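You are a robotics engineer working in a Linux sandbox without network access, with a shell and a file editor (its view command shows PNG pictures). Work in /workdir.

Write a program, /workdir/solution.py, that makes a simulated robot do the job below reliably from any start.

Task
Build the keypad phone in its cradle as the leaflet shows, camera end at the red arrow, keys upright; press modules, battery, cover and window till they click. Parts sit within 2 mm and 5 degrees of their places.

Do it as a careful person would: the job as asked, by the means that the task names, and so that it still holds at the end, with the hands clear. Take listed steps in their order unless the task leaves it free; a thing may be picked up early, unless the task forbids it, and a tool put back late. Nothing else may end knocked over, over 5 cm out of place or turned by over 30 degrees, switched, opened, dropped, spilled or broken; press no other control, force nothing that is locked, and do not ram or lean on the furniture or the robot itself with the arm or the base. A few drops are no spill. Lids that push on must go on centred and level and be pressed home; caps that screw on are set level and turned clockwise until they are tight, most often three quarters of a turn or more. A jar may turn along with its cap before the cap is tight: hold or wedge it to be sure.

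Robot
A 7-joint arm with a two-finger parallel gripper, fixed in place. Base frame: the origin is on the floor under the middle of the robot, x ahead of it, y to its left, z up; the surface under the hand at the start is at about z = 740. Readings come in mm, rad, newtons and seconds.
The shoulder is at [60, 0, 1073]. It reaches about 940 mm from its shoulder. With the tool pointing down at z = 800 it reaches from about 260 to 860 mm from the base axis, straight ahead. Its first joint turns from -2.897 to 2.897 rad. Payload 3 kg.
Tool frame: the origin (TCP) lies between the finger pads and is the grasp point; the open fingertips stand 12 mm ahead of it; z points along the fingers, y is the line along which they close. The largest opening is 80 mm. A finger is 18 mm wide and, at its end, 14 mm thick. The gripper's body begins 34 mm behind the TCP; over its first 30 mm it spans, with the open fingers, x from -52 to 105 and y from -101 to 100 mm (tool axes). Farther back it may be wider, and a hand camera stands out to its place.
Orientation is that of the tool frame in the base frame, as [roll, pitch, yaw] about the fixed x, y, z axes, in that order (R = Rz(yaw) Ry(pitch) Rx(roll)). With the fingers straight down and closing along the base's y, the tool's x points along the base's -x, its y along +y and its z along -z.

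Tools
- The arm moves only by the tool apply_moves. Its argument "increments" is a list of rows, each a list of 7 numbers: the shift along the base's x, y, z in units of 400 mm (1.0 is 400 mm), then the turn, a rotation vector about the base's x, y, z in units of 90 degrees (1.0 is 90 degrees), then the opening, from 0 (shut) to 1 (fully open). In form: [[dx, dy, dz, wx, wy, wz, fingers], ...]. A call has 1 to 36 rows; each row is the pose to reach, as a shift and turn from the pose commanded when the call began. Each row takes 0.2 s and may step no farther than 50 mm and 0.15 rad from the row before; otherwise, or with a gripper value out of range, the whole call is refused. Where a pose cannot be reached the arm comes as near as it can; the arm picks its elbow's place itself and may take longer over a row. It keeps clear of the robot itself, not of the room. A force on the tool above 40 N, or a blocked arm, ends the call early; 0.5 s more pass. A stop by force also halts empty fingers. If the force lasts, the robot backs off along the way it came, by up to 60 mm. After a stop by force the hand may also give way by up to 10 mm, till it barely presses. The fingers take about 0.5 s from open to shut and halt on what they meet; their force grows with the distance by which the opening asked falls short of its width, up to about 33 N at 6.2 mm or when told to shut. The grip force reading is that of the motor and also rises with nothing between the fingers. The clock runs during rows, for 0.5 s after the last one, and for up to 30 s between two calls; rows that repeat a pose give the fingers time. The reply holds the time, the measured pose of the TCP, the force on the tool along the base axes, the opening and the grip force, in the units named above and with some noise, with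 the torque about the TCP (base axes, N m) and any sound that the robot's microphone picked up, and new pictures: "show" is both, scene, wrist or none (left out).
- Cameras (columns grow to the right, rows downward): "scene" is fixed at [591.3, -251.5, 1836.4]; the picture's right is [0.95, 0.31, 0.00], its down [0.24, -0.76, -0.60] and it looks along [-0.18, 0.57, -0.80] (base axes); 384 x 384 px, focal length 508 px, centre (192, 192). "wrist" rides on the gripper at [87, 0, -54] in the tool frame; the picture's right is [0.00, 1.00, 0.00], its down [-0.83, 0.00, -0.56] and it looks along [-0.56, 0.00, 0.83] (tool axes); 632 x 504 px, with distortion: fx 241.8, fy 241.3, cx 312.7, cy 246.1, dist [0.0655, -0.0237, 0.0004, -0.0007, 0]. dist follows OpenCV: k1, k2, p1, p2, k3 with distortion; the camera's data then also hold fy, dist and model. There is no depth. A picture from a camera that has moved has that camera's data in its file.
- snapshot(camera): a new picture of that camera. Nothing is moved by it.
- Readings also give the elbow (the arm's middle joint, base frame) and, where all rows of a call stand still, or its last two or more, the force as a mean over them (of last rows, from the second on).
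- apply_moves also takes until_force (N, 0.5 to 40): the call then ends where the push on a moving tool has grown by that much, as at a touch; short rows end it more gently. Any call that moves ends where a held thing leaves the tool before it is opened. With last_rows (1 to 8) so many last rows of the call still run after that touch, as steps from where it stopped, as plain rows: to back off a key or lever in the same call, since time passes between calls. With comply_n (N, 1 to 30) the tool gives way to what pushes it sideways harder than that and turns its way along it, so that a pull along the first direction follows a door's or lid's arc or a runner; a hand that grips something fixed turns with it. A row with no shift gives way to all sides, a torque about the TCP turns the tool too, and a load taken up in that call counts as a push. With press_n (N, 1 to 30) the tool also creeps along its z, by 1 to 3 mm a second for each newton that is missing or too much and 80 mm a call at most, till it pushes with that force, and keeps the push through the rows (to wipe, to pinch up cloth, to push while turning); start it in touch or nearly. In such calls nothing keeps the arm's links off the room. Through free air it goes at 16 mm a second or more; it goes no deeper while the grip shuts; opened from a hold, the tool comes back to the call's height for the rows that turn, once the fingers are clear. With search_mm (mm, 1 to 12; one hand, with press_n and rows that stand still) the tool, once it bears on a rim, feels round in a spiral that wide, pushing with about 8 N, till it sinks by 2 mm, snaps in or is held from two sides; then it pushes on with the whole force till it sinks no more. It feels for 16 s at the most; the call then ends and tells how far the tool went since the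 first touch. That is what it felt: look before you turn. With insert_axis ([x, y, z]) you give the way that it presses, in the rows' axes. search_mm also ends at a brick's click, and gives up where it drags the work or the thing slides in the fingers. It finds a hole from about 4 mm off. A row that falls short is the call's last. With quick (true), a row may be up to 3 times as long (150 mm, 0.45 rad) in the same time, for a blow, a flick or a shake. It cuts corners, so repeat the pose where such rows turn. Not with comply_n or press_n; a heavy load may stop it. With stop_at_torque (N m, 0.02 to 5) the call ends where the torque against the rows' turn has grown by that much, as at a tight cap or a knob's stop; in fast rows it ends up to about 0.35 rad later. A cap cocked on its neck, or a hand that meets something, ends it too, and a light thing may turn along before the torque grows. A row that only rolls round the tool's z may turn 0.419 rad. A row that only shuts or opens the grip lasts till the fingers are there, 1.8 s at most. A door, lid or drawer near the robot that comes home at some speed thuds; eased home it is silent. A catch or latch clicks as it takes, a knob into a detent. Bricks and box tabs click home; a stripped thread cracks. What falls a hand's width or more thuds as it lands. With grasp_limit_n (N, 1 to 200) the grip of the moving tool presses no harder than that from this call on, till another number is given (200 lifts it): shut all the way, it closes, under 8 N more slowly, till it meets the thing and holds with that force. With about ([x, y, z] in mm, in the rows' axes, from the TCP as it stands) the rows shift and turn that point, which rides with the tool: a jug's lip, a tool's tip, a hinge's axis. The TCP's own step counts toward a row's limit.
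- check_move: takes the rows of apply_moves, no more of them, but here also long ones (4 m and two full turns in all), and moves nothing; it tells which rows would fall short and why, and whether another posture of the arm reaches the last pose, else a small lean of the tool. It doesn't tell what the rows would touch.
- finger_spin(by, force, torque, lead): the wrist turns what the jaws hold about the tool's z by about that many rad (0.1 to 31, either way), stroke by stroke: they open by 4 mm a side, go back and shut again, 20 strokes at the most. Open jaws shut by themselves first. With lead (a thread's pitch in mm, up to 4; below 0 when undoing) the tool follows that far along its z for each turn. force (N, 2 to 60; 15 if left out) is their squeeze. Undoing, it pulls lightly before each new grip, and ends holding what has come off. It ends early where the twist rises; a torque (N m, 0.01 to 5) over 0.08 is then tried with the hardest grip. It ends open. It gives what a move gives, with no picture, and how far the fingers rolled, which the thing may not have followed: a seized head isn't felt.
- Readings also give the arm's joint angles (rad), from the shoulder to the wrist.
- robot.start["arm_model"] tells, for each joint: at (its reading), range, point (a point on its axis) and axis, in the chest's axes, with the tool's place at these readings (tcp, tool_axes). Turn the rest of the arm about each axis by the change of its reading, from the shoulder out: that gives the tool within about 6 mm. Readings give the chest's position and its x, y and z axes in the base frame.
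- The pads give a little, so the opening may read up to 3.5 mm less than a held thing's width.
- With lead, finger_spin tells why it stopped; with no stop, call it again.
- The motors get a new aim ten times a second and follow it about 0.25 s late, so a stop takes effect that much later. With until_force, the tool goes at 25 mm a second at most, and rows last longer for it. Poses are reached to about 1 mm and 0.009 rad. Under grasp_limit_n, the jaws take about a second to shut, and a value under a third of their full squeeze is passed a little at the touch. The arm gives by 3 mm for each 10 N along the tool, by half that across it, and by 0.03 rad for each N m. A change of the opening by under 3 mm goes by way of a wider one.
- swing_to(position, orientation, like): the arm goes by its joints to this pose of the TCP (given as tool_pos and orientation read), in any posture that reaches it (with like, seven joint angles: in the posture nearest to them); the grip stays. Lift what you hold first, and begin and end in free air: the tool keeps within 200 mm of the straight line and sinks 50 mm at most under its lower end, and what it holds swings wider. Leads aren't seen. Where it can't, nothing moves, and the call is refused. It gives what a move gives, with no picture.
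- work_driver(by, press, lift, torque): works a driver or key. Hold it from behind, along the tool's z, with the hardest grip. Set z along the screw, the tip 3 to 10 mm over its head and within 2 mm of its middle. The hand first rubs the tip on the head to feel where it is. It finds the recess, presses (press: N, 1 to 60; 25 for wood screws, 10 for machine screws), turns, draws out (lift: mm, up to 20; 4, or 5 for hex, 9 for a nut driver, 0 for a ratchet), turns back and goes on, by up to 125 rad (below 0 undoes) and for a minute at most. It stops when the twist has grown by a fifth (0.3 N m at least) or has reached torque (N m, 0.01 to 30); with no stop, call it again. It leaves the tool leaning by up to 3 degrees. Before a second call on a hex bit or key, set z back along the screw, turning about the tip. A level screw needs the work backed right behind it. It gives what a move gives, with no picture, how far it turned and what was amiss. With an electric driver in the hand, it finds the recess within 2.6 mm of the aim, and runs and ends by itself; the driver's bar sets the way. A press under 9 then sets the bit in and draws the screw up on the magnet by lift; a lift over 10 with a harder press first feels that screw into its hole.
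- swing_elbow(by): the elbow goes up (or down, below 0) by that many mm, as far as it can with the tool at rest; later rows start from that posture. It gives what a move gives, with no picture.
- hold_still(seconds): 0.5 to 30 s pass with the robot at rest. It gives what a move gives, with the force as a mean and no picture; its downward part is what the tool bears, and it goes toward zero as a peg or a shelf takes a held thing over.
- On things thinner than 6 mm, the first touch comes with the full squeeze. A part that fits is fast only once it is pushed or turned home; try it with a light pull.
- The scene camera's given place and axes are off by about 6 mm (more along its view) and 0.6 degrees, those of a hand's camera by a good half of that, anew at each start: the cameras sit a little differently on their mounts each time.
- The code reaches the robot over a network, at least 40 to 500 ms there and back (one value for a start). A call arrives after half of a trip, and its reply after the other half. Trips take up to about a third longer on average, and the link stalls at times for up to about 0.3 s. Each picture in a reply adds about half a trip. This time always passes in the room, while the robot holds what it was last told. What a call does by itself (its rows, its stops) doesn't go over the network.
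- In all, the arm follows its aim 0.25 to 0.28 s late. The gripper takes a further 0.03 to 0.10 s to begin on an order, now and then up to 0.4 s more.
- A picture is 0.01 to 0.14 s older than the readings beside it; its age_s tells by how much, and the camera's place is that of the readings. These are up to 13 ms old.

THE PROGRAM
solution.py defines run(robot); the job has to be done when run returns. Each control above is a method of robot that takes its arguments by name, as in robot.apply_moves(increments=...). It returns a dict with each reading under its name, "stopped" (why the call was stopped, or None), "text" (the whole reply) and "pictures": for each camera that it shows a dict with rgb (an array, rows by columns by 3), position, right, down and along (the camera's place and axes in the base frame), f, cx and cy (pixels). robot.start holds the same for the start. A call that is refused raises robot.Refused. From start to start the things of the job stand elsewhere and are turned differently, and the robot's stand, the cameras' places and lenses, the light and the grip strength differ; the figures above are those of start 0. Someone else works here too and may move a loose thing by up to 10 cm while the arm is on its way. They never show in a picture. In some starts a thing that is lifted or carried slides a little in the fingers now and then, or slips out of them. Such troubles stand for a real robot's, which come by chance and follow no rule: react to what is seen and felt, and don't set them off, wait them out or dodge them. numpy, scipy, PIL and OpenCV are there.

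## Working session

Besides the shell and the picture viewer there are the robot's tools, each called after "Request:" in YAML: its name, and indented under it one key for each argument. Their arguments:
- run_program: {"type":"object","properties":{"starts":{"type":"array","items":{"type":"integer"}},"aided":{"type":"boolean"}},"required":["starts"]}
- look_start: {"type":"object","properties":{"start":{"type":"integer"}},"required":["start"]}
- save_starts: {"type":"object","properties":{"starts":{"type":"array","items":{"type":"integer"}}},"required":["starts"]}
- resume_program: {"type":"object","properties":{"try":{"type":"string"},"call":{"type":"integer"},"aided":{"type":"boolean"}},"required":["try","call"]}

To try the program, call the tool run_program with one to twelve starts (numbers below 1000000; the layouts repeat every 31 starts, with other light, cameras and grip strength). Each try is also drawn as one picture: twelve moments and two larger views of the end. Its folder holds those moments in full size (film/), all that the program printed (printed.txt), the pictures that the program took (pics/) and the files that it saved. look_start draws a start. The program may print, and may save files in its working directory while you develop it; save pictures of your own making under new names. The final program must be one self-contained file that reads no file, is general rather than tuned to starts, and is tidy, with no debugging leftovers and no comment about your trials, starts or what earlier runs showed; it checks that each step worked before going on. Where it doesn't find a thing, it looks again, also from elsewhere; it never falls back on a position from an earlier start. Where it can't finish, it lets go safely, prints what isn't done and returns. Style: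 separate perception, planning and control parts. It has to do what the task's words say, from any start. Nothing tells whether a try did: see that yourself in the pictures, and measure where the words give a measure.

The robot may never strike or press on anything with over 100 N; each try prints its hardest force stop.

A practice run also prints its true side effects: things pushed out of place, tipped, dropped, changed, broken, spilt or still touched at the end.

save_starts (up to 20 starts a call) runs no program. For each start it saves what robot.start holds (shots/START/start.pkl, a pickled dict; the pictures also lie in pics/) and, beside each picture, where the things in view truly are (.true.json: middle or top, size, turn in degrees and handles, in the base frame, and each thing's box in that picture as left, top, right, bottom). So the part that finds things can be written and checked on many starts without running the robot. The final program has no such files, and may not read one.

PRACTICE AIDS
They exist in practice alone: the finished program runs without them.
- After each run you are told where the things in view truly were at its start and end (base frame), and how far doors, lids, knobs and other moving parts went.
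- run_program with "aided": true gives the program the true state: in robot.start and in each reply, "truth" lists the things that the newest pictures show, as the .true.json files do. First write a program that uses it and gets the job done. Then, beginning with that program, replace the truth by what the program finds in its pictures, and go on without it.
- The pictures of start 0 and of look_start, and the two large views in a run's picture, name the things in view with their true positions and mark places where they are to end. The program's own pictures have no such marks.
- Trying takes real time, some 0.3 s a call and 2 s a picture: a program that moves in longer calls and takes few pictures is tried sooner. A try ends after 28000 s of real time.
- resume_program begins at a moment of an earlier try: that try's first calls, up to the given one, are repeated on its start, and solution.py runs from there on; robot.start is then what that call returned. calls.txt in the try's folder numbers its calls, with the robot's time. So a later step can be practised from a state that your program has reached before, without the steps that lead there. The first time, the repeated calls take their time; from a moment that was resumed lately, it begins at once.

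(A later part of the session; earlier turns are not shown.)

```bash
cd /workdir && ls -la . src dev && wc -l src/*.py && cat src/a_geometry.py src/b_models.py
```

```text
.:
total 76
drwxr-xr-x  9 agent agent  4096 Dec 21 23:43 .
drwxr-xr-x 22 root  root   4096 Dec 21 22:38 ..
drwxr-xr-x  2 agent agent  4096 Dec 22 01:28 dev
drwxr-xr-x  2 agent agent  4096 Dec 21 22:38 pics
drwxr-xr-x 34 agent agent  4096 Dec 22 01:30 runs
drwxr-xr-x 33 agent agent  4096 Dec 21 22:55 shots
-rw-r--r--  1 agent agent 37187 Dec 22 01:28 solution.py
drwxr-xr-x  2 agent agent  4096 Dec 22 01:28 src
drwxr-xr-x  3 agent agent  4096 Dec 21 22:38 start0
drwxr-xr-x  2 agent agent  4096 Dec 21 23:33 view

dev:
total 196
drwxr-xr-x 2 agent agent  4096 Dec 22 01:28 .
drwxr-xr-x 9 agent agent  4096 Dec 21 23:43 ..
-rw-r--r-- 1 agent agent  2831 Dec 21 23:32 ba.py
-rw-r--r-- 1 agent agent  1960 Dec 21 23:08 base.py
-rw-r--r-- 1 agent agent   278 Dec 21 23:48 cradle10.pkl
-rw-r--r-- 1 agent agent  1609 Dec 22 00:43 debug.py
-rw-r--r-- 1 agent agent  5368 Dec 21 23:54 e1.py
-rw-r--r-- 1 agent agent  1301 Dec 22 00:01 e2.py
-rw-r--r-- 1 agent agent  1582 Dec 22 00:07 e3.py
-rw-r--r-- 1 agent agent  1128 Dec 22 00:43 e4.py
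-rw-r--r-- 1 agent agent   803 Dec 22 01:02 e5.py
-rw-r--r-- 1 agent agent  1723 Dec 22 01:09 e6.py
-rw-r--r-- 1 agent agent  1657 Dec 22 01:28 e7.py
-rw-r--r-- 1 agent agent   747 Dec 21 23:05 ex1.py
-rw-r--r-- 1 agent agent  1004 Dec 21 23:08 ex2.py
-rw-r--r-- 1 agent agent  1003 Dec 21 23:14 ex3.py
-rw-r--r-- 1 agent agent  1080 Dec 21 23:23 ex4.py
-rw-r--r-- 1 agent agent  2505 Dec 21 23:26 ex5.py
-rw-r--r-- 1 agent agent  1281 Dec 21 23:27 ex6.py
-rw-r--r-- 1 agent agent  2419 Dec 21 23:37 ex7.py
-rw-r--r-- 1 agent agent 14319 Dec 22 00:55 fits.pkl
-rw-r--r-- 1 agent agent  2515 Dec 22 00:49 lib.py
-rw-r--r-- 1 agent agent  5573 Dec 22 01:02 mech.py
-rw-r--r-- 1 agent agent   618 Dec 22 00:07 plot.py
-rw-r--r-- 1 agent agent   698 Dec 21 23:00 summ.py
-rw-r--r-- 1 agent agent  1021 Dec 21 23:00 summ2.py
-rw-r--r-- 1 agent agent  1163 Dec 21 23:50 t1.py
-rw-r--r-- 1 agent agent  1318 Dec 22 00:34 t10.py
-rw-r--r-- 1 agent agent  1514 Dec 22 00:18 t11.py
-rw-r--r-- 1 agent agent   988 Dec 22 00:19 t12.py
-rw-r--r-- 1 agent agent   754 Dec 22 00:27 t13.py
-rw-r--r-- 1 agent agent   943 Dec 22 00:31 t14.py
-rw-r--r-- 1 agent agent   353 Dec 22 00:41 t15.py
-rw-r--r-- 1 agent agent  1195 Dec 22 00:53 t16.py
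-rw-r--r-- 1 agent agent   839 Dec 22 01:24 t17.py
-rw-r--r-- 1 agent agent  2395 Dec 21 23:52 t2.py
-rw-r--r-- 1 agent agent   478 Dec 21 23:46 t3.py
-rw-r--r-- 1 agent agent   870 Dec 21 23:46 t4.py
-rw-r--r-- 1 agent agent   375 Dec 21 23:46 t5.py
-rw-r--r-- 1 agent agent   602 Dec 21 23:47 t6.py
-rw-r--r-- 1 agent agent   513 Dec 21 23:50 t7.py
-rw-r--r-- 1 agent agent   444 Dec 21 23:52 t8.py
-rw-r--r-- 1 agent agent   171 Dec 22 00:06 t9.py
-rw-r--r-- 1 agent agent  2913 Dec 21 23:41 vis.py

src:
total 48
drwxr-xr-x 2 agent agent  4096 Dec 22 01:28 .
drwxr-xr-x 9 agent agent  4096 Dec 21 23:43 ..
-rw-r--r-- 1 agent agent  3466 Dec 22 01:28 a_geometry.py
-rw-r--r-- 1 agent agent  8008 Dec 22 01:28 b_models.py
-rw-r--r-- 1 agent agent 11160 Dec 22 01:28 c_perception.py
-rw-r--r-- 1 agent agent  6799 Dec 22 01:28 d_search.py
-rw-r--r-- 1 agent agent  4488 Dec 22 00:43 g_arm.py
  114 src/a_geometry.py
  148 src/b_models.py
  205 src/c_perception.py
  116 src/d_search.py
   90 src/g_arm.py
  673 total
"""Assembles the keypad phone in its cradle, in the order of the leaflet.

Parts: geometry helpers, shape models, perception, planning, control, and the job itself.
Lengths are in mm, angles in rad; poses are 4 x 4 matrices in the base frame.
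"""
from collections import namedtuple
from functools import lru_cache

import cv2
import numpy as np
from scipy.spatial.transform import Rotation

# ======================================================================================
# Geometry
# ======================================================================================

UP = np.array([0.0, 0.0, 1.0])
deg = np.radians


def frame(position=(0, 0, 0), turn=(0, 0, 0)):
    """The pose with this position and this rotation (a vector or a matrix)."""
    turn = np.asarray(turn, float)
    pose = np.eye(4)
    pose[:3, :3] = turn if turn.ndim == 2 else cv2.Rodrigues(turn)[0]
    pose[:3, 3] = position
    return pose


def level(position, yaw):
    return frame(position, (0, 0, yaw))


def downward(position, yaw, lean=0.0):
    """A tool pose with the fingers down and the tool's x at this yaw, then leaned about the closing axis."""
    return level(position, yaw) @ frame(turn=(np.pi, 0, 0)) @ frame(turn=(0, lean, 0))


def inverse(pose):
    return frame(-pose[:3, :3].T @ pose[:3, 3], pose[:3, :3].T)


def carry(pose, points):
    return np.asarray(points, float) @ pose[:3, :3].T + pose[:3, 3]


def shifted(pose, by):
    return frame(pose[:3, 3] + by, pose[:3, :3])


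def raised(pose, by):
    return shifted(pose, by * UP)


def turn_of(matrix):
    return Rotation.from_matrix(matrix[:3, :3]).as_rotvec()


def offset(pose, reference):
    """Shift and turn of a pose from a reference, in the reference's axes."""
    relative = inverse(reference) @ pose
    return np.r_[relative[:3, 3], turn_of(relative)]


def yaw_of(pose):
    return np.arctan2(pose[1, 0], pose[0, 0])


def tilt_of(pose):
    return np.arccos(np.clip(abs(pose[2, 2]), 0, 1))


def wrap(angle):
    return (angle + np.pi) % (2 * np.pi) - np.pi


def heading(angle):
    return np.array([np.cos(angle), np.sin(angle), 0.0])


def bearing(point):
    return np.arctan2(point[1], point[0])


def interpolate(waypoints, step, turn):
    """Poses along the straight lines between the waypoints, at most `step` and `turn` apart, without the first."""
    poses = []
    for here, there in zip(waypoints, waypoints[1:]):
        shift, spin = there[:3, 3] - here[:3, 3], turn_of(there[:3, :3] @ here[:3, :3].T)
        count = max(1, int(np.ceil(max(np.linalg.norm(shift) / step, np.linalg.norm(spin) / turn))))
        poses += [frame(here[:3, 3] + shift * k, frame(turn=spin * k)[:3, :3] @ here[:3, :3])
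                  for k in np.arange(1, count + 1) / count]
    return poses


Box = namedtuple("Box", "pose low high")


def box_corners(box):
    return carry(box.pose, [[x, y, z] for x in (box.low[0], box.high[0])
                            for y in (box.low[1], box.high[1]) for z in (box.low[2], box.high[2])])


def hidden_by(box, eye, points):
    """Which of the points the box hides from the eye."""
    back = inverse(box.pose)
    start = carry(back, eye)
    ray = carry(back, points) - start
    ray = np.where(np.abs(ray) < 1e-9, 1e-9, ray)
    a, b = (np.asarray(box.low) - start) / ray, (np.asarray(box.high) - start) / ray
    enter, leave = np.minimum(a, b).max(-1), np.maximum(a, b).min(-1)
    return (enter < leave) & (enter < 0.998) & (leave > 0)


# ======================================================================================
# Shape models
# ======================================================================================
# A part's frame lies in the middle of its underside, with y towards the phone's camera end.

WHITE, PALE, STEEL = (1.2, 1.2, 1.2), (1.0, 1.0, 1.0), (0.8, 0.8, 0.82)
SHADE, BLACK, CREAM = (0.5, 0.5, 0.5), (0.25, 0.26, 0.28), (1.1, 1.08, 0.95)
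RED, GREEN, BLUE = (0.95, 0.2, 0.2), (0.24, 0.49, 0.3), (0.19, 0.26, 0.5)
ORANGE, YELLOW, PINK = (0.92, 0.5, 0.14), (1.05, 0.85, 0.08), (0.8, 0.52, 0.62)

BRIGHT, DARK, ANY = (1, 1, 1), (-1, -1, -1), (0, 0, 0)
REDDER, GREENER, BLUER = (2, -1, -1), (-1, 2, -1), (-1, 0, 1)
WARMER, LESS_RED, LESS_GREEN = (1, 0, -1), (-2, 1, 1), (1, -2, 1)

# A rounded rectangle seen from above.  z: height of its upper edge; step: how far it stands
# above (+) or lies below (-) what is around it; contrast: how its colour differs from that
# (None: no usable edge); colour: relative to the parts boards' grey (None: see-through);
# sides: which of its sides show as edges.
Face = namedtuple("Face", "x y width length radius z step colour contrast sides", defaults=["xy"])


def outline(face, spacing):
    """Points along the edge of a face, with their outward normals."""
    a, b, r = face.width / 2, face.length / 2, face.radius
    points, normals = [], []
    for nx, ny, half, out in ((1, 0, b, a), (-1, 0, b, a), (0, 1, a, b), (0, -1, a, b)):
        span = half - max(r, 0.7)
        count = int(np.ceil(2 * span / spacing)) if span > 0.2 and "yx"[nx != 0] in face.sides else 0
        for i in range(count):
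            along = span * ((2 * i + 1) / count - 1)
            points.append((nx * out + abs(ny) * along, ny * out + abs(nx) * along))
            normals.append((nx, ny))
    arcs = int(r * np.pi / 2 / spacing + 0.5) if r >= 2 else 0
    for i in range(4 * arcs):
        n = heading((i + 0.5) * np.pi / 2 / arcs)[:2]
        points.append(np.sign(n) * (a - r, b - r) + r * n)
        normals.append(n)
    return np.reshape(points, (-1, 2)) + (face.x, face.y), np.reshape(normals, (-1, 2))


class Shape:
    """What a thing looks like: its faces, and the edge points taken from them.

    blocks: the boxes of which it is made, if one is too rough; surround: the usual brightness around it
    and how much that counts; scale: points to the mm with which to search for it; legend: its print."""

    def __init__(self, name, size, faces, symmetry=1, blocks=(), surround=(0.85, 0.2), scale=None, legend=()):
        self.name, self.size, self.faces = name, np.array(size, float), faces
        self.symmetry, self.blocks, self.surround, self.legend = symmetry, blocks, surround, legend
        self.scale = scale or float(np.clip(22 / np.sqrt(size[0] * size[1]), 0.3, 0.8))
        spacing = float(np.clip(max(size) / 40, 1.0, 2.5))
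        rows = []
        for index, face in enumerate(faces):
            if face.contrast is not None:
                for p, n in zip(*outline(face, spacing)):
                    rows.append([*p, face.z, *n, 0, face.step, *face.contrast, index])
        rows = np.array(rows, float)
        self.points, self.normals, self.steps = rows[:, :3], rows[:, 3:6], rows[:, 6]
        self.contrasts = rows[:, 7:10] / np.maximum(np.linalg.norm(rows[:, 7:10], axis=1), 1e-9)[:, None]
        self.face_of = rows[:, 10].astype(int)
        self.face_z = float(np.median(self.points[:, 2]))

    def box(self, pose, margin=0.0):
        half = self.size[:2] / 2 + margin
        return Box(pose, (*-half, 0.0), (*half, self.size[2]))

    def boxes(self, pose):
        return [Box(pose, *block) for block in self.blocks] or [self.box(pose)]


def block(x, y, width, length, top, bottom=0.0):
    return (x - width / 2, y - length / 2, bottom), (x + width / 2, y + length / 2, top)


def pocket(y, width, length):
    return Face(0, y, width + 0.55, length + 0.55, 0, 4.5, -1.8, (0.2, 0.2, 0.22), WARMER)


CRADLE = Shape("cradle", (84, 164, 18), [
    Face(0, 0, 84, 164, 4, 12, 12, CREAM, BRIGHT),
    Face(0, 73, 8, 6, 2, 12, 0, RED, None),
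    Face(0, 55.5, 42, 4, 0, 12, 0, (1.0, 0.65, 0.6), None)],
    blocks=[block(0, 0, 84, 164, 11.9),
            *[piece for x in (-1, 1) for y in (-1, 1)
              for piece in (block(31 * x, 57 * y, 5.2, 22, 18), block(24.3 * x, 65.2 * y, 18.6, 5.6, 18))]],
    surround=(0.5, 1.0))
MAT = Shape("parts board", (220, 300, 5), [Face(0, 0, 220, 300, 8, 5, 5, PALE, BLUER)], symmetry=2)
SHELL = Shape("back shell", (56, 124, 9.5), [
    Face(0, 0, 55.9, 123.9, 7, 9.5, 8, BLUE, BLUER),
    pocket(49, 12, 12), pocket(29, 26, 15), pocket(11, 15, 8), pocket(-21, 34, 46), pocket(-53, 28, 9)],
    blocks=[block(0, 0, 56, 124, 4.4, 1.5),
            *[piece for side in (-1, 1)
              for piece in (block(27 * side, 0, 2, 124, 9.5, 1.5), block(0, 61 * side, 56, 2, 9.5, 1.5),
                            block(20 * side, 53, 2.4, 2.4, 13), block(20 * side, 53, 5, 5, 7.3),
                            block(23 * side, -55, 5, 5, 7.3))]],
    surround=(0.55, 0.2))
CAMERA = Shape("camera", (12, 12, 5), [
    Face(0, 0, 11.7, 11.7, 0.5, 5.3, 5, STEEL, BRIGHT),
    Face(0, 0, 8, 8, 0, 5.55, 0, ORANGE, WARMER)], symmetry=4)
PORT = Shape("charging port", (28, 9, 5), [
    Face(0, 0, 27.8, 8.9, 0.5, 4.9, 5, RED, ANY),
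    Face(0, 0, 9, 9, 0, 5.3, 0, PALE, LESS_RED, "x")], symmetry=2)
SPEAKER = Shape("loudspeaker", (26, 15, 5), [
    Face(0, 0, 25.8, 14.85, 2, 5.2, 5, BLACK, ANY),
    Face(0, 0, 20.2, 10.7, 3.5, 5.45, 0, (0.72, 0.72, 0.74), BRIGHT)], symmetry=2)
MOTOR = Shape("vibration motor", (15, 8, 5), [
    Face(0, 0, 14.75, 7.9, 1, 5.1, 5, YELLOW, ANY),
    Face(0, 0, 11, 4.4, 1, 5.2, 0, (0.9, 0.9, 0.9), BLUER)], symmetry=2)
BATTERY = Shape("battery", (34, 46, 5), [
    Face(0, 0, 34, 46, 0.5, 5.6, 5, WHITE, ANY),
    Face(0, 20, 34, 6, 0, 5.7, 0, BLACK, DARK),
    *[Face(x, 20.6, 3.3, 4.1, 0, 5.7, 0, (1.1, 0.8, 0.3), WARMER) for x in (-6, 0, 6)],
    Face(0, -14, 23, 7, 0, 5, 0, (0.75, 0.75, 0.75), None)])
BOARD = Shape("main board", (51, 119, 4.2), [
    Face(0, 0, 50.8, 118.6, 4, 2.2, 1.5, GREEN, None),
    Face(0, -25.4, 49.4, 65.6, 1.5, 4.2, 2, WHITE, BRIGHT),
    Face(0, -25.4, 46.6, 62.8, 0, 4.2, -2, GREEN, DARK),
    Face(0, 28.4, 45.2, 39.2, 1, 3.8, 1.6, STEEL, BRIGHT),
    Face(0, 28.4, 42.8, 36.8, 0, 3.8, -1.6, GREEN, DARK),
    *[Face(x, y, 5, 5, 2.5, 2.4, 0, PALE, LESS_GREEN) for x in (-14, 0, 14) for y in (-2, -17, -28, -39, -50)]])
DISPLAY = Shape("display", (42, 36, 6), [
    Face(0, 0, 41.8, 35.8, 0.5, 5.9, 6, PALE, ANY),
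    Face(0, 0, 38, 32, 0, 6.15, 0, BLACK, DARK)], symmetry=2)
EARPIECE = Shape("earpiece", (16, 6, 5), [
    Face(0, 0, 16, 6, 1, 5.4, 5, (1.0, 0.42, 0.14), ANY),
    Face(0, 0, 10.9, 2.8, 1, 5.65, 0, BLACK, BLUER)], symmetry=2)
CALL_KEYS = Shape("call keypad", (46, 16, 9), [
    Face(0, 0, 44, 16, 1, 8, 8, BLACK, None),
    Face(-14, 0, 13, 13.8, 2, 8.85, 0, (0.3, 0.75, 0.38), GREENER),
    Face(0, 0, 13, 13.8, 2, 8.85, 0, (0.9, 0.9, 0.92), BRIGHT),
    Face(14, 0, 13, 13.8, 2, 8.85, 0, RED, REDDER)])
KEYS = [(x, y) for y in (16.5, 5.5, -5.5, -16.5) for x in (-14, 0, 14)]
NUMBER_KEYS = Shape("number keypad", (46, 45, 9), [
    Face(0, 0, 42, 44, 1, 8, 8, BLACK, None),
    *[Face(x, y, 12.9, 9.8, 2, 9, 0, (1.1, 1.1, 1.1), BRIGHT) for x, y in KEYS]],
    scale=0.8, legend=list(zip(KEYS, "123456789*0#")))
COVER = Shape("front cover", (56, 124, 8.4), [
    Face(0, 0, 56, 124, 7, 8.4, 8.4, (0.9, 0.92, 0.98), ANY),
    Face(0, 28.5, 38.6, 32.8, 0, 8.4, -1.5, SHADE, DARK),
    Face(0, 28.5, 31, 25, 0, 0, 0, None, None),
    Face(0, -25.2, 43.2, 62.5, 0, 8.4, -1.5, SHADE, DARK),
    Face(0, -25.2, 36, 55, 0, 0, 0, None, None),
    Face(0, 53.5, 12, 2.4, 1, 8.4, 0, BLACK, DARK)], surround=(0.72, 0.3), scale=0.4)
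WINDOW = Shape("screen window", (44, 38, 2), [
    Face(0, 0, 43.9, 37.9, 1, 2.1, 2, (0.18, 0.19, 0.2), DARK),
    Face(0, 0, 38.1, 32.2, 0, 2.2, 0, None, BRIGHT)], symmetry=2, surround=(0.8, 0.7))
```

```bash
cd /workdir && cat src/c_perception.py src/d_search.py
```

```text
# ======================================================================================
# Perception
# ======================================================================================

# Where the hand camera is said to sit in the tool frame; its true seat is calibrated at each start.
CAMERA_SEAT = frame((86.6, 0, -53.65), [[0, -0.82688, -0.56238], [1, 0, 0], [0, -0.56238, 0.82688]])
TIP = 12.0                  # the fingertips stand this far ahead of the TCP
FINGER_WIDTH, FINGER_THICKNESS = 18.0, 14.0


def finger_boxes(tool, gap, margin=0.0):
    """The two fingertips and the shanks behind them."""
    boxes = []
    for side in (0, np.pi):
        pose = tool @ level((0, 0, 0), side)
        half, inner = FINGER_WIDTH / 2 + margin, gap / 2
        boxes.append(Box(pose, (-half, inner - margin, -7), (half, inner + FINGER_THICKNESS + margin, TIP + margin)))
        boxes.append(Box(pose, (-half - 2, inner + 5, -22), (half + 2, inner + 25, -5)))
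        boxes.append(Box(pose, (-half - 3, inner + 12, -40), (half + 3, inner + 29, -22)))
    return boxes


class Mount:
    """How the hand camera sits off its given place, and the colour of the light."""

    def __init__(self):
        self.error = np.eye(4)
        self.tint = np.ones(3)


class View:
    """A picture of the hand camera with all that is needed to project into it."""

    def __init__(self, picture, gap, mount):
        self.rgb, self.gap, self.mount = picture["rgb"], gap, mount
        self.fine = self.rgb.astype(np.uint16) * 256
        self.white = float(np.percentile(self.rgb[:320:4, ::4, 1], 75))
        axes = np.column_stack([picture[k] for k in ("right", "down", "along")])
        self.given = frame(picture["position"], Rotation.from_matrix(axes).as_matrix())
        self.tool = self.given @ inverse(CAMERA_SEAT)
        self.focal = np.array([picture["f"], picture.get("fy", picture["f"])])
        self.centre = np.array([picture["cx"], picture["cy"]])
        self.distortion = picture.get("dist", np.zeros(5))
        self.blockers = finger_boxes(self.tool, gap, 0.7) + [Box(self.tool, (-55, -105, -64), (45, 105, -35))]

    @property
    def camera(self):
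        return self.given @ self.mount.error

    def project(self, points):
        p = carry(inverse(self.camera), points)
        depth = np.maximum(p[..., 2], 1e-3)
        x, y = np.clip(p[..., 0] / depth, -1.6, 1.6), np.clip(p[..., 1] / depth, -1.3, 1.3)
        k1, k2, p1, p2, k3 = self.distortion
        r2 = x * x + y * y
        k = 1 + r2 * (k1 + r2 * (k2 + r2 * k3))
        bent = np.stack([x * k + 2 * p1 * x * y + p2 * (r2 + 2 * x * x),
                         y * k + p1 * (r2 + 2 * y * y) + 2 * p2 * x * y], -1)
        return bent * self.focal + self.centre

    def sees(self, points, blockers=()):
        pixels = self.project(points)
        rows, columns = self.rgb.shape[:2]
        seen = ((pixels > 3) & (pixels < (columns - 4, rows - 45))).all(-1)
        eye = self.camera[:3, 3]
        for box in [*self.blockers, *blockers]:
            seen &= ~hidden_by(box, eye, points)
        return seen

    def sample(self, pixels, blur=0.0):
        """White-balanced colours at these pixels (an array of rows by columns by 2)."""
        pixels = pixels.astype(np.float32)
        image = cv2.GaussianBlur(self.fine, (0, 0), min(blur, 6)) if blur > 0.4 else self.fine
        colours = cv2.remap(image, pixels[..., 0], pixels[..., 1], cv2.INTER_CUBIC)
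        return colours / (256 * self.mount.tint).astype(np.float32)


# A thing whose pose is being fitted.  prior and spread: where it is expected, and how surely
# (shifts and turns in its own axes).
class Body:
    def __init__(self, shape, pose, spread, prior=None):
        self.shape, self.pose = shape, pose
        self.prior = pose if prior is None else prior
        self.spread = np.array(spread, float)
        self.match = 0.0


LYING = (10, 10, 6, 0.02, 0.02, 0.3)
LOOSE = (10, 10, 6, 0.15, 0.15, 0.3)
Edges = namedtuple("Edges", "index points across target weight expected response")


def find_edges(view, body, reach, blockers=()):
    """Looks up to `reach` pixels to either side of each of the body's visible edge points."""
    shape, pose = body.shape, body.pose
    eye = carry(inverse(pose), view.camera[:3, 3])
    wall_seen = np.sum((eye - shape.points) * shape.normals, 1) * shape.steps > 0
    foot = shape.points - np.abs(shape.steps)[:, None] * UP - 0.2 * (shape.steps < 0)[:, None] * shape.normals
    tangent = np.cross(UP, shape.normals)
    top_px = view.project(carry(pose, shape.points))
    along = view.project(carry(pose, shape.points + 0.1 * tangent)) - top_px
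    along /= np.maximum(np.linalg.norm(along, axis=1), 1e-9)[:, None]
    across = np.c_[along[:, 1], -along[:, 0]]
    outward = view.project(carry(pose, shape.points + 0.1 * shape.normals)) - top_px
    across *= np.sign(np.sum(across * outward, 1))[:, None]
    wall_px = np.abs(np.sum((view.project(carry(pose, foot)) - top_px) * across, 1))

    # A coloured wall ends at its foot; a grey one gives two edges, of use only where they coincide.
    by_hue = (np.abs(shape.contrasts.sum(1)) < 0.1) & shape.contrasts.any(1)
    points = np.where((wall_seen & by_hue)[:, None], foot, shape.points)
    slim = wall_seen & ~by_hue & (wall_px < 0.8)
    points = np.where(slim[:, None], (foot + shape.points) / 2, points)
    usable = ~wall_seen | by_hue | slim
    just_outside = points + 0.3 * (shape.steps > 0)[:, None] * shape.normals
    usable &= view.sees(carry(pose, just_outside), [*blockers, *(Box(pose, *block) for block in shape.blocks)])
    index = np.flatnonzero(usable)
    points, across, along = points[index], across[index], along[index]
    if not len(index):
        return Edges(index, points, across, np.zeros(0), np.zeros(0), 0, None)

    pixels = view.project(carry(pose, points))
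    steps = np.arange(-reach - 1, reach + 1.01, 0.25)
    line = pixels[:, None] + steps[None, :, None] * across[:, None]
    profile = view.sample(np.concatenate([line - along[:, None], line, line + along[:, None]]))
    profile = profile.reshape(3, len(index), -1, 3).mean(0)
    fall = (profile[:, :-6] - profile[:, 6:]) / (profile.mean((1, 2))[:, None, None] + 40)
    contrasts = shape.contrasts[index]
    response = np.where(contrasts.any(1)[:, None], np.einsum("nsc,nc->ns", fall, contrasts),
                        np.linalg.norm(fall, axis=2))
    middle, places = response[:, 1:-1], steps[4:-4]
    peaks = (middle >= response[:, :-2]) & (middle > response[:, 2:]) & (middle > 0.035)
    rating = np.where(peaks, middle * np.exp(-0.5 * (places / (0.6 * reach)) ** 2), 0)
    best, rows = rating.argmax(1), np.arange(len(index))
    before, peak, after = (response[rows, best + k] for k in range(3))
    place = places[best] + 0.125 * (before - after) / np.minimum(before - 2 * peak + after, -1e-9)
    weight = np.where(peaks[rows, best], np.minimum(peak / 0.2, 1) ** 2, 0)
    target = np.sum(pixels * across, 1) + np.where(weight > 0, place, 0)
    return Edges(index, points, across, target, weight, len(index), middle)


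def edge_errors(view, body, edges):
    """Distances in pixels from the model's edges to those found, and how they change with each point's place."""
    world = carry(body.pose, edges.points)
    moved = view.project(world[None] + 0.01 * np.vstack([np.zeros(3), np.eye(3)])[:, None])
    values = np.sum(moved * edges.across, 2)
    return values[0] - edges.target, (values[1:] - values[0]).T / 0.01, world


def vote(body, views, shift, turn, blockers=()):
    """Moves the body by up to `shift` (x, y, z) and `turn` to where most of its edges find a strong response."""
    lever = np.hypot(*body.shape.size[:2]) / 2
    limits = np.array([*shift, turn * lever])
    axes = [np.linspace(-limit, limit, 2 * int(min(np.ceil(limit / 0.5), 8)) + 1) for limit in limits]
    trials = np.stack(np.meshgrid(*axes), -1).reshape(-1, 4).astype(np.float32)
    score = np.zeros(len(trials))
    for view in views:
        reach = np.ceil(np.linalg.norm(limits) * view.focal[0] / np.linalg.norm(view.camera[:3, 3] - body.pose[:3, 3]))
        edges = find_edges(view, body, reach + 1, blockers)
        if edges.expected:
            _, slope, world = edge_errors(view, body, edges)
            swing = np.cross(world - body.pose[:3, 3], slope) @ body.pose[:3, 2] / lever
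            middle = edges.response.shape[1] // 2
            strength = np.sqrt(np.clip(edges.response, 0, 0.5))
            for rates, profile in zip(np.c_[slope @ body.pose[:3, :3], swing], strength):
                score += profile[np.clip(4 * trials @ rates + middle + 0.5, 0, 2 * middle).astype(int)]
    best = trials[np.argmax(score - 1e-3 * np.linalg.norm(trials, axis=1))]
    body.pose = body.pose @ level(best[:3], best[3] / lever)
    return body


def fit(bodies, views, reaches=(5, 3, 2, 1.5), blockers=(), calibrate=False):
    """Moves the bodies (and, to calibrate, the camera on its mount) till their edges lie on those in the views."""
    mount, size = views[0].mount, 6 * len(bodies) + 6
    mount_spread = np.array([6, 6, 10, 0.012, 0.012, 0.012]) if calibrate else np.full(6, 1e-9)
    for reach in reaches:
        found = [(i, view, find_edges(view, body, reach, blockers)) for i, body in enumerate(bodies) for view in views]
        found = [item for item in found if item[2].expected]
        for _ in range(3):
            normal, gradient = np.zeros((size, size)), np.zeros(size)
            for i, view, edges in found:
                body, camera = bodies[i], view.camera
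                error, slope, world = edge_errors(view, body, edges)
                jacobian = np.hstack([
                    slope @ body.pose[:3, :3], np.cross(world - body.pose[:3, 3], slope) @ body.pose[:3, :3],
                    -slope @ camera[:3, :3], -np.cross(world - camera[:3, 3], slope) @ camera[:3, :3]])
                weight = edges.weight / (1 + (error / (0.25 * reach)) ** 2) / 0.7 ** 2
                slots = np.r_[6 * i:6 * i + 6, size - 6:size]
                normal[np.ix_(slots, slots)] += jacobian.T @ (weight[:, None] * jacobian)
                gradient[slots] += jacobian.T @ (weight * error)
            spread = np.concatenate([body.spread for body in bodies] + [mount_spread])
            drift = np.concatenate([offset(body.pose, body.prior) for body in bodies]
                                   + [offset(mount.error, np.eye(4)) * calibrate])
            step = -np.linalg.solve(normal + np.diag(spread ** -2.0), gradient + drift / spread ** 2)
            for i, body in enumerate(bodies):
                body.pose = body.pose @ frame(step[6 * i:6 * i + 3], step[6 * i + 3:6 * i + 6])
            if calibrate:
                mount.error = mount.error @ frame(step[-6:-3], step[-3:])
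    for i, body in enumerate(bodies):
        mine = [(view, edges) for k, view, edges in found if k == i]
        hits = sum(np.sum((np.abs(edge_errors(view, body, edges)[0]) < 0.7) & (edges.weight > 0))
                   for view, edges in mine)
        body.match = hits / max(sum(edges.expected for _, edges in mine), 0.15 * len(body.shape.points))
    return bodies


def grid_points(pose, half_width, half_length, scale):
    """A raster of points in the pose's xy plane, `scale` to the mm; columns run along x and rows along y."""
    x, y = (np.arange(-int(half * scale), int(half * scale) + 1) / scale for half in (half_width, half_length))
    return pose[:3, 3] + x[None, :, None] * pose[:3, 0] + y[:, None, None] * pose[:3, 1]


def tones(colours, dark):
    """Brightness and two hues, on a log scale so that the strength of the light only shifts the first."""
    r, g, b = np.moveaxis(np.log(np.maximum(colours, 0) + dark), -1, 0)
    return np.array([(r + g + b) / 3, 0.9 * (r - b), 1.2 * (g - (r + b) / 2)], np.float32)


def top_view(view, points, scale):
    """The tones that a view shows on a raster of points, and which of the points it sees."""
    distance = np.linalg.norm(points[len(points) // 2, points.shape[1] // 2] - view.camera[:3, 3])
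    colours = view.sample(view.project(points), blur=0.6 * view.focal[0] / distance / scale)
    seen = view.sees(points[::3, ::3]).repeat(3, 0).repeat(3, 1)[:len(points), :points.shape[1]]
    return tones(colours, 0.07 * view.white), seen


@lru_cache(maxsize=100)
def painting(shape, scale):
    """The shape's colours from above, and how much brightness and hue count at each point."""
    half = shape.size[:2] / 2 + max(3.0, 1.5 / scale)
    points = grid_points(np.eye(4), *(half + 1 / scale), 4 * scale)[..., :2]
    layers = np.zeros((*points.shape[:2], 5), np.float32)
    layers[..., :3], layers[..., 3] = shape.surround[0], shape.surround[1] * (np.abs(points) < half).all(-1)
    for face in shape.faces:
        beyond = np.abs(points - (face.x, face.y)) - (face.width / 2, face.length / 2) + face.radius
        inside = np.linalg.norm(np.maximum(beyond, 0), axis=-1) <= face.radius
        layers[inside] = (*face.colour, 1, 1) if face.colour else (0.9, 0.9, 0.9, 0.2, 0)
    for (x, y), letter in shape.legend:
        ink = np.zeros(layers.shape[:2], np.uint8)
        font = cv2.FONT_HERSHEY_SIMPLEX, scale
        width, height = cv2.getTextSize(letter, *font, 1)[0]
        corner = (np.array([x, y]) - points[0, 0]) * 4 * scale - (width / 2, height / 2)
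        cv2.putText(ink, letter, corner.round().astype(int).tolist(), *font, 1, round(3 * scale), bottomLeftOrigin=True)
        layers[ink > 0, :3] = BLACK
    return cv2.GaussianBlur(layers, (0, 0), 3)


def template(shape, yaw, scale):
    """The painting turned by yaw: its tones, and the weights of brightness and hue."""
    layers, turn = painting(shape, scale), level((0, 0, 0), yaw)[:2, :2]
    middle = (np.array(layers.shape[1::-1]) - 1) / 2
    half = (np.abs(turn) @ middle / 4).astype(int)
    layers = cv2.warpAffine(layers, np.c_[turn / 4, half - turn @ middle / 4], tuple((2 * half + 1).tolist()))
    look, light, hue = tones(layers[..., :3], 0.1), layers[..., 3].copy(), layers[..., 4].copy()
    look[0] -= np.average(look[0], weights=light)
    return look, light, hue


def slide(image, kernel):
    sums = cv2.matchTemplate(image, kernel, cv2.TM_CCORR)
    return np.pad(sums, [(n // 2, n // 2) for n in kernel.shape])


def search(view, shape, centre, radius, yaws=None, scale=None, count=3):
    """The best places for a level shape within the radius of the centre, as (score, pose).

    The score is 1 for a perfect likeness and 0 where bare ground explains the picture as well."""
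    scale = scale or shape.scale
    if yaws is None:
        steps = 72 if shape.legend else int(np.clip(max(shape.size) * scale, 16, 48)) // 4 * 4
        yaws = np.arange(steps // shape.symmetry) * 2 * np.pi / steps
    reach = radius + np.hypot(*shape.size[:2]) / 2 + 5 / scale + 5
    points = grid_points(frame(centre + shape.face_z * UP), reach, reach, scale)
    (bright, *hues), seen = top_view(view, points, scale)
    if not seen.any():
        return []
    bright = np.where(seen, bright - np.median(bright[seen]), np.float32(0))
    window = int(min(2.5 * max(shape.size) * scale, 100)) * 2 // 2 | 1
    ground = [cv2.medianBlur(np.clip(128 + 100 * h, 0, 255).astype(np.uint8), window) / np.float32(100) - 1.28 for h in hues]
    vivid, distinct = sum(h * h for h in hues), sum((h - g) ** 2 for h, g in zip(hues, ground))
    best, turned = np.zeros(seen.shape, np.float32), np.zeros(seen.shape)
    for yaw in yaws:
        look, light, hue = template(shape, yaw, scale)
        own = np.sum(light * look[0] ** 2) + np.sum(hue * look[1:] ** 2)
        spread = slide(bright * bright, light) - slide(bright, light) ** 2 / light.sum() + slide(distinct, np.minimum(light - hue, 0.2))
        shared = slide(bright, light * look[0]) + sum(slide(h, hue * t) for h, t in zip(hues, look[1:]))
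        off_ground = own + sum(g * (g * hue.sum() - 2 * np.sum(hue * t)) for g, t in zip(ground, look[1:]))
        coloured = slide(vivid, hue) + own
        score = 1 - (spread + coloured - 2 * shared) / (spread + np.minimum(coloured, slide(distinct, hue) + off_ground))
        turned[score > best] = yaw
        best = np.maximum(best, score)
    best[~seen | (np.linalg.norm(points[..., :2] - centre[:2], axis=-1) > radius)] = 0
    cells = np.argwhere((best > 0.5 * best.max()) & (best == cv2.dilate(best, np.ones((7, 7)))))
    cells = sorted(map(tuple, cells), key=lambda cell: -best[cell])[:count]
    return [(float(best[cell]), level(points[cell] - shape.face_z * UP, turned[cell])) for cell in cells]


def right_way_round(views, shape, pose):
    """How well the views agree with what tells the shape's two ends apart, from -1 to 1."""
    look, _, weight = template(shape, 0.0, shape.scale)
    model = (look - look[:, ::-1, ::-1]) * weight * weight[::-1, ::-1]
    half = (np.array(weight.shape[::-1]) // 2 + 0.5) / shape.scale
    points = grid_points(pose @ frame(shape.face_z * UP), *half, shape.scale)
    shared, size = 0.0, 1e-9
    for view in views:
        picture, seen = top_view(view, points, shape.scale)
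        both = seen & seen[::-1, ::-1]
        shared += np.sum((picture - picture[:, ::-1, ::-1]) * model * both)
        size += np.sum(model ** 2 * both)
    return float(np.clip(shared / size, -1, 1))


def candidates(view, shape, centre, radius, spread, count=5):
    """Places where the view may show the shape, each fitted to the edges there and rated from 0 to 1."""
    bodies = []
    for _, pose in search(view, shape, centre, radius, count=count):
        yaws = yaw_of(pose) + np.linspace(-1, 1, 5) * min(0.2, 3 / shape.scale / max(shape.size))
        for score, pose in search(view, shape, pose[:3, 3], 2 / shape.scale, yaws, 1.6 * shape.scale, count=1):
            body, = fit([Body(shape, pose, spread)], [view], (3, 2, 1.5))
            body.rating = np.sqrt(score * body.match)
            bodies.append(body)
    return sorted(bodies, key=lambda body: -body.rating)
```

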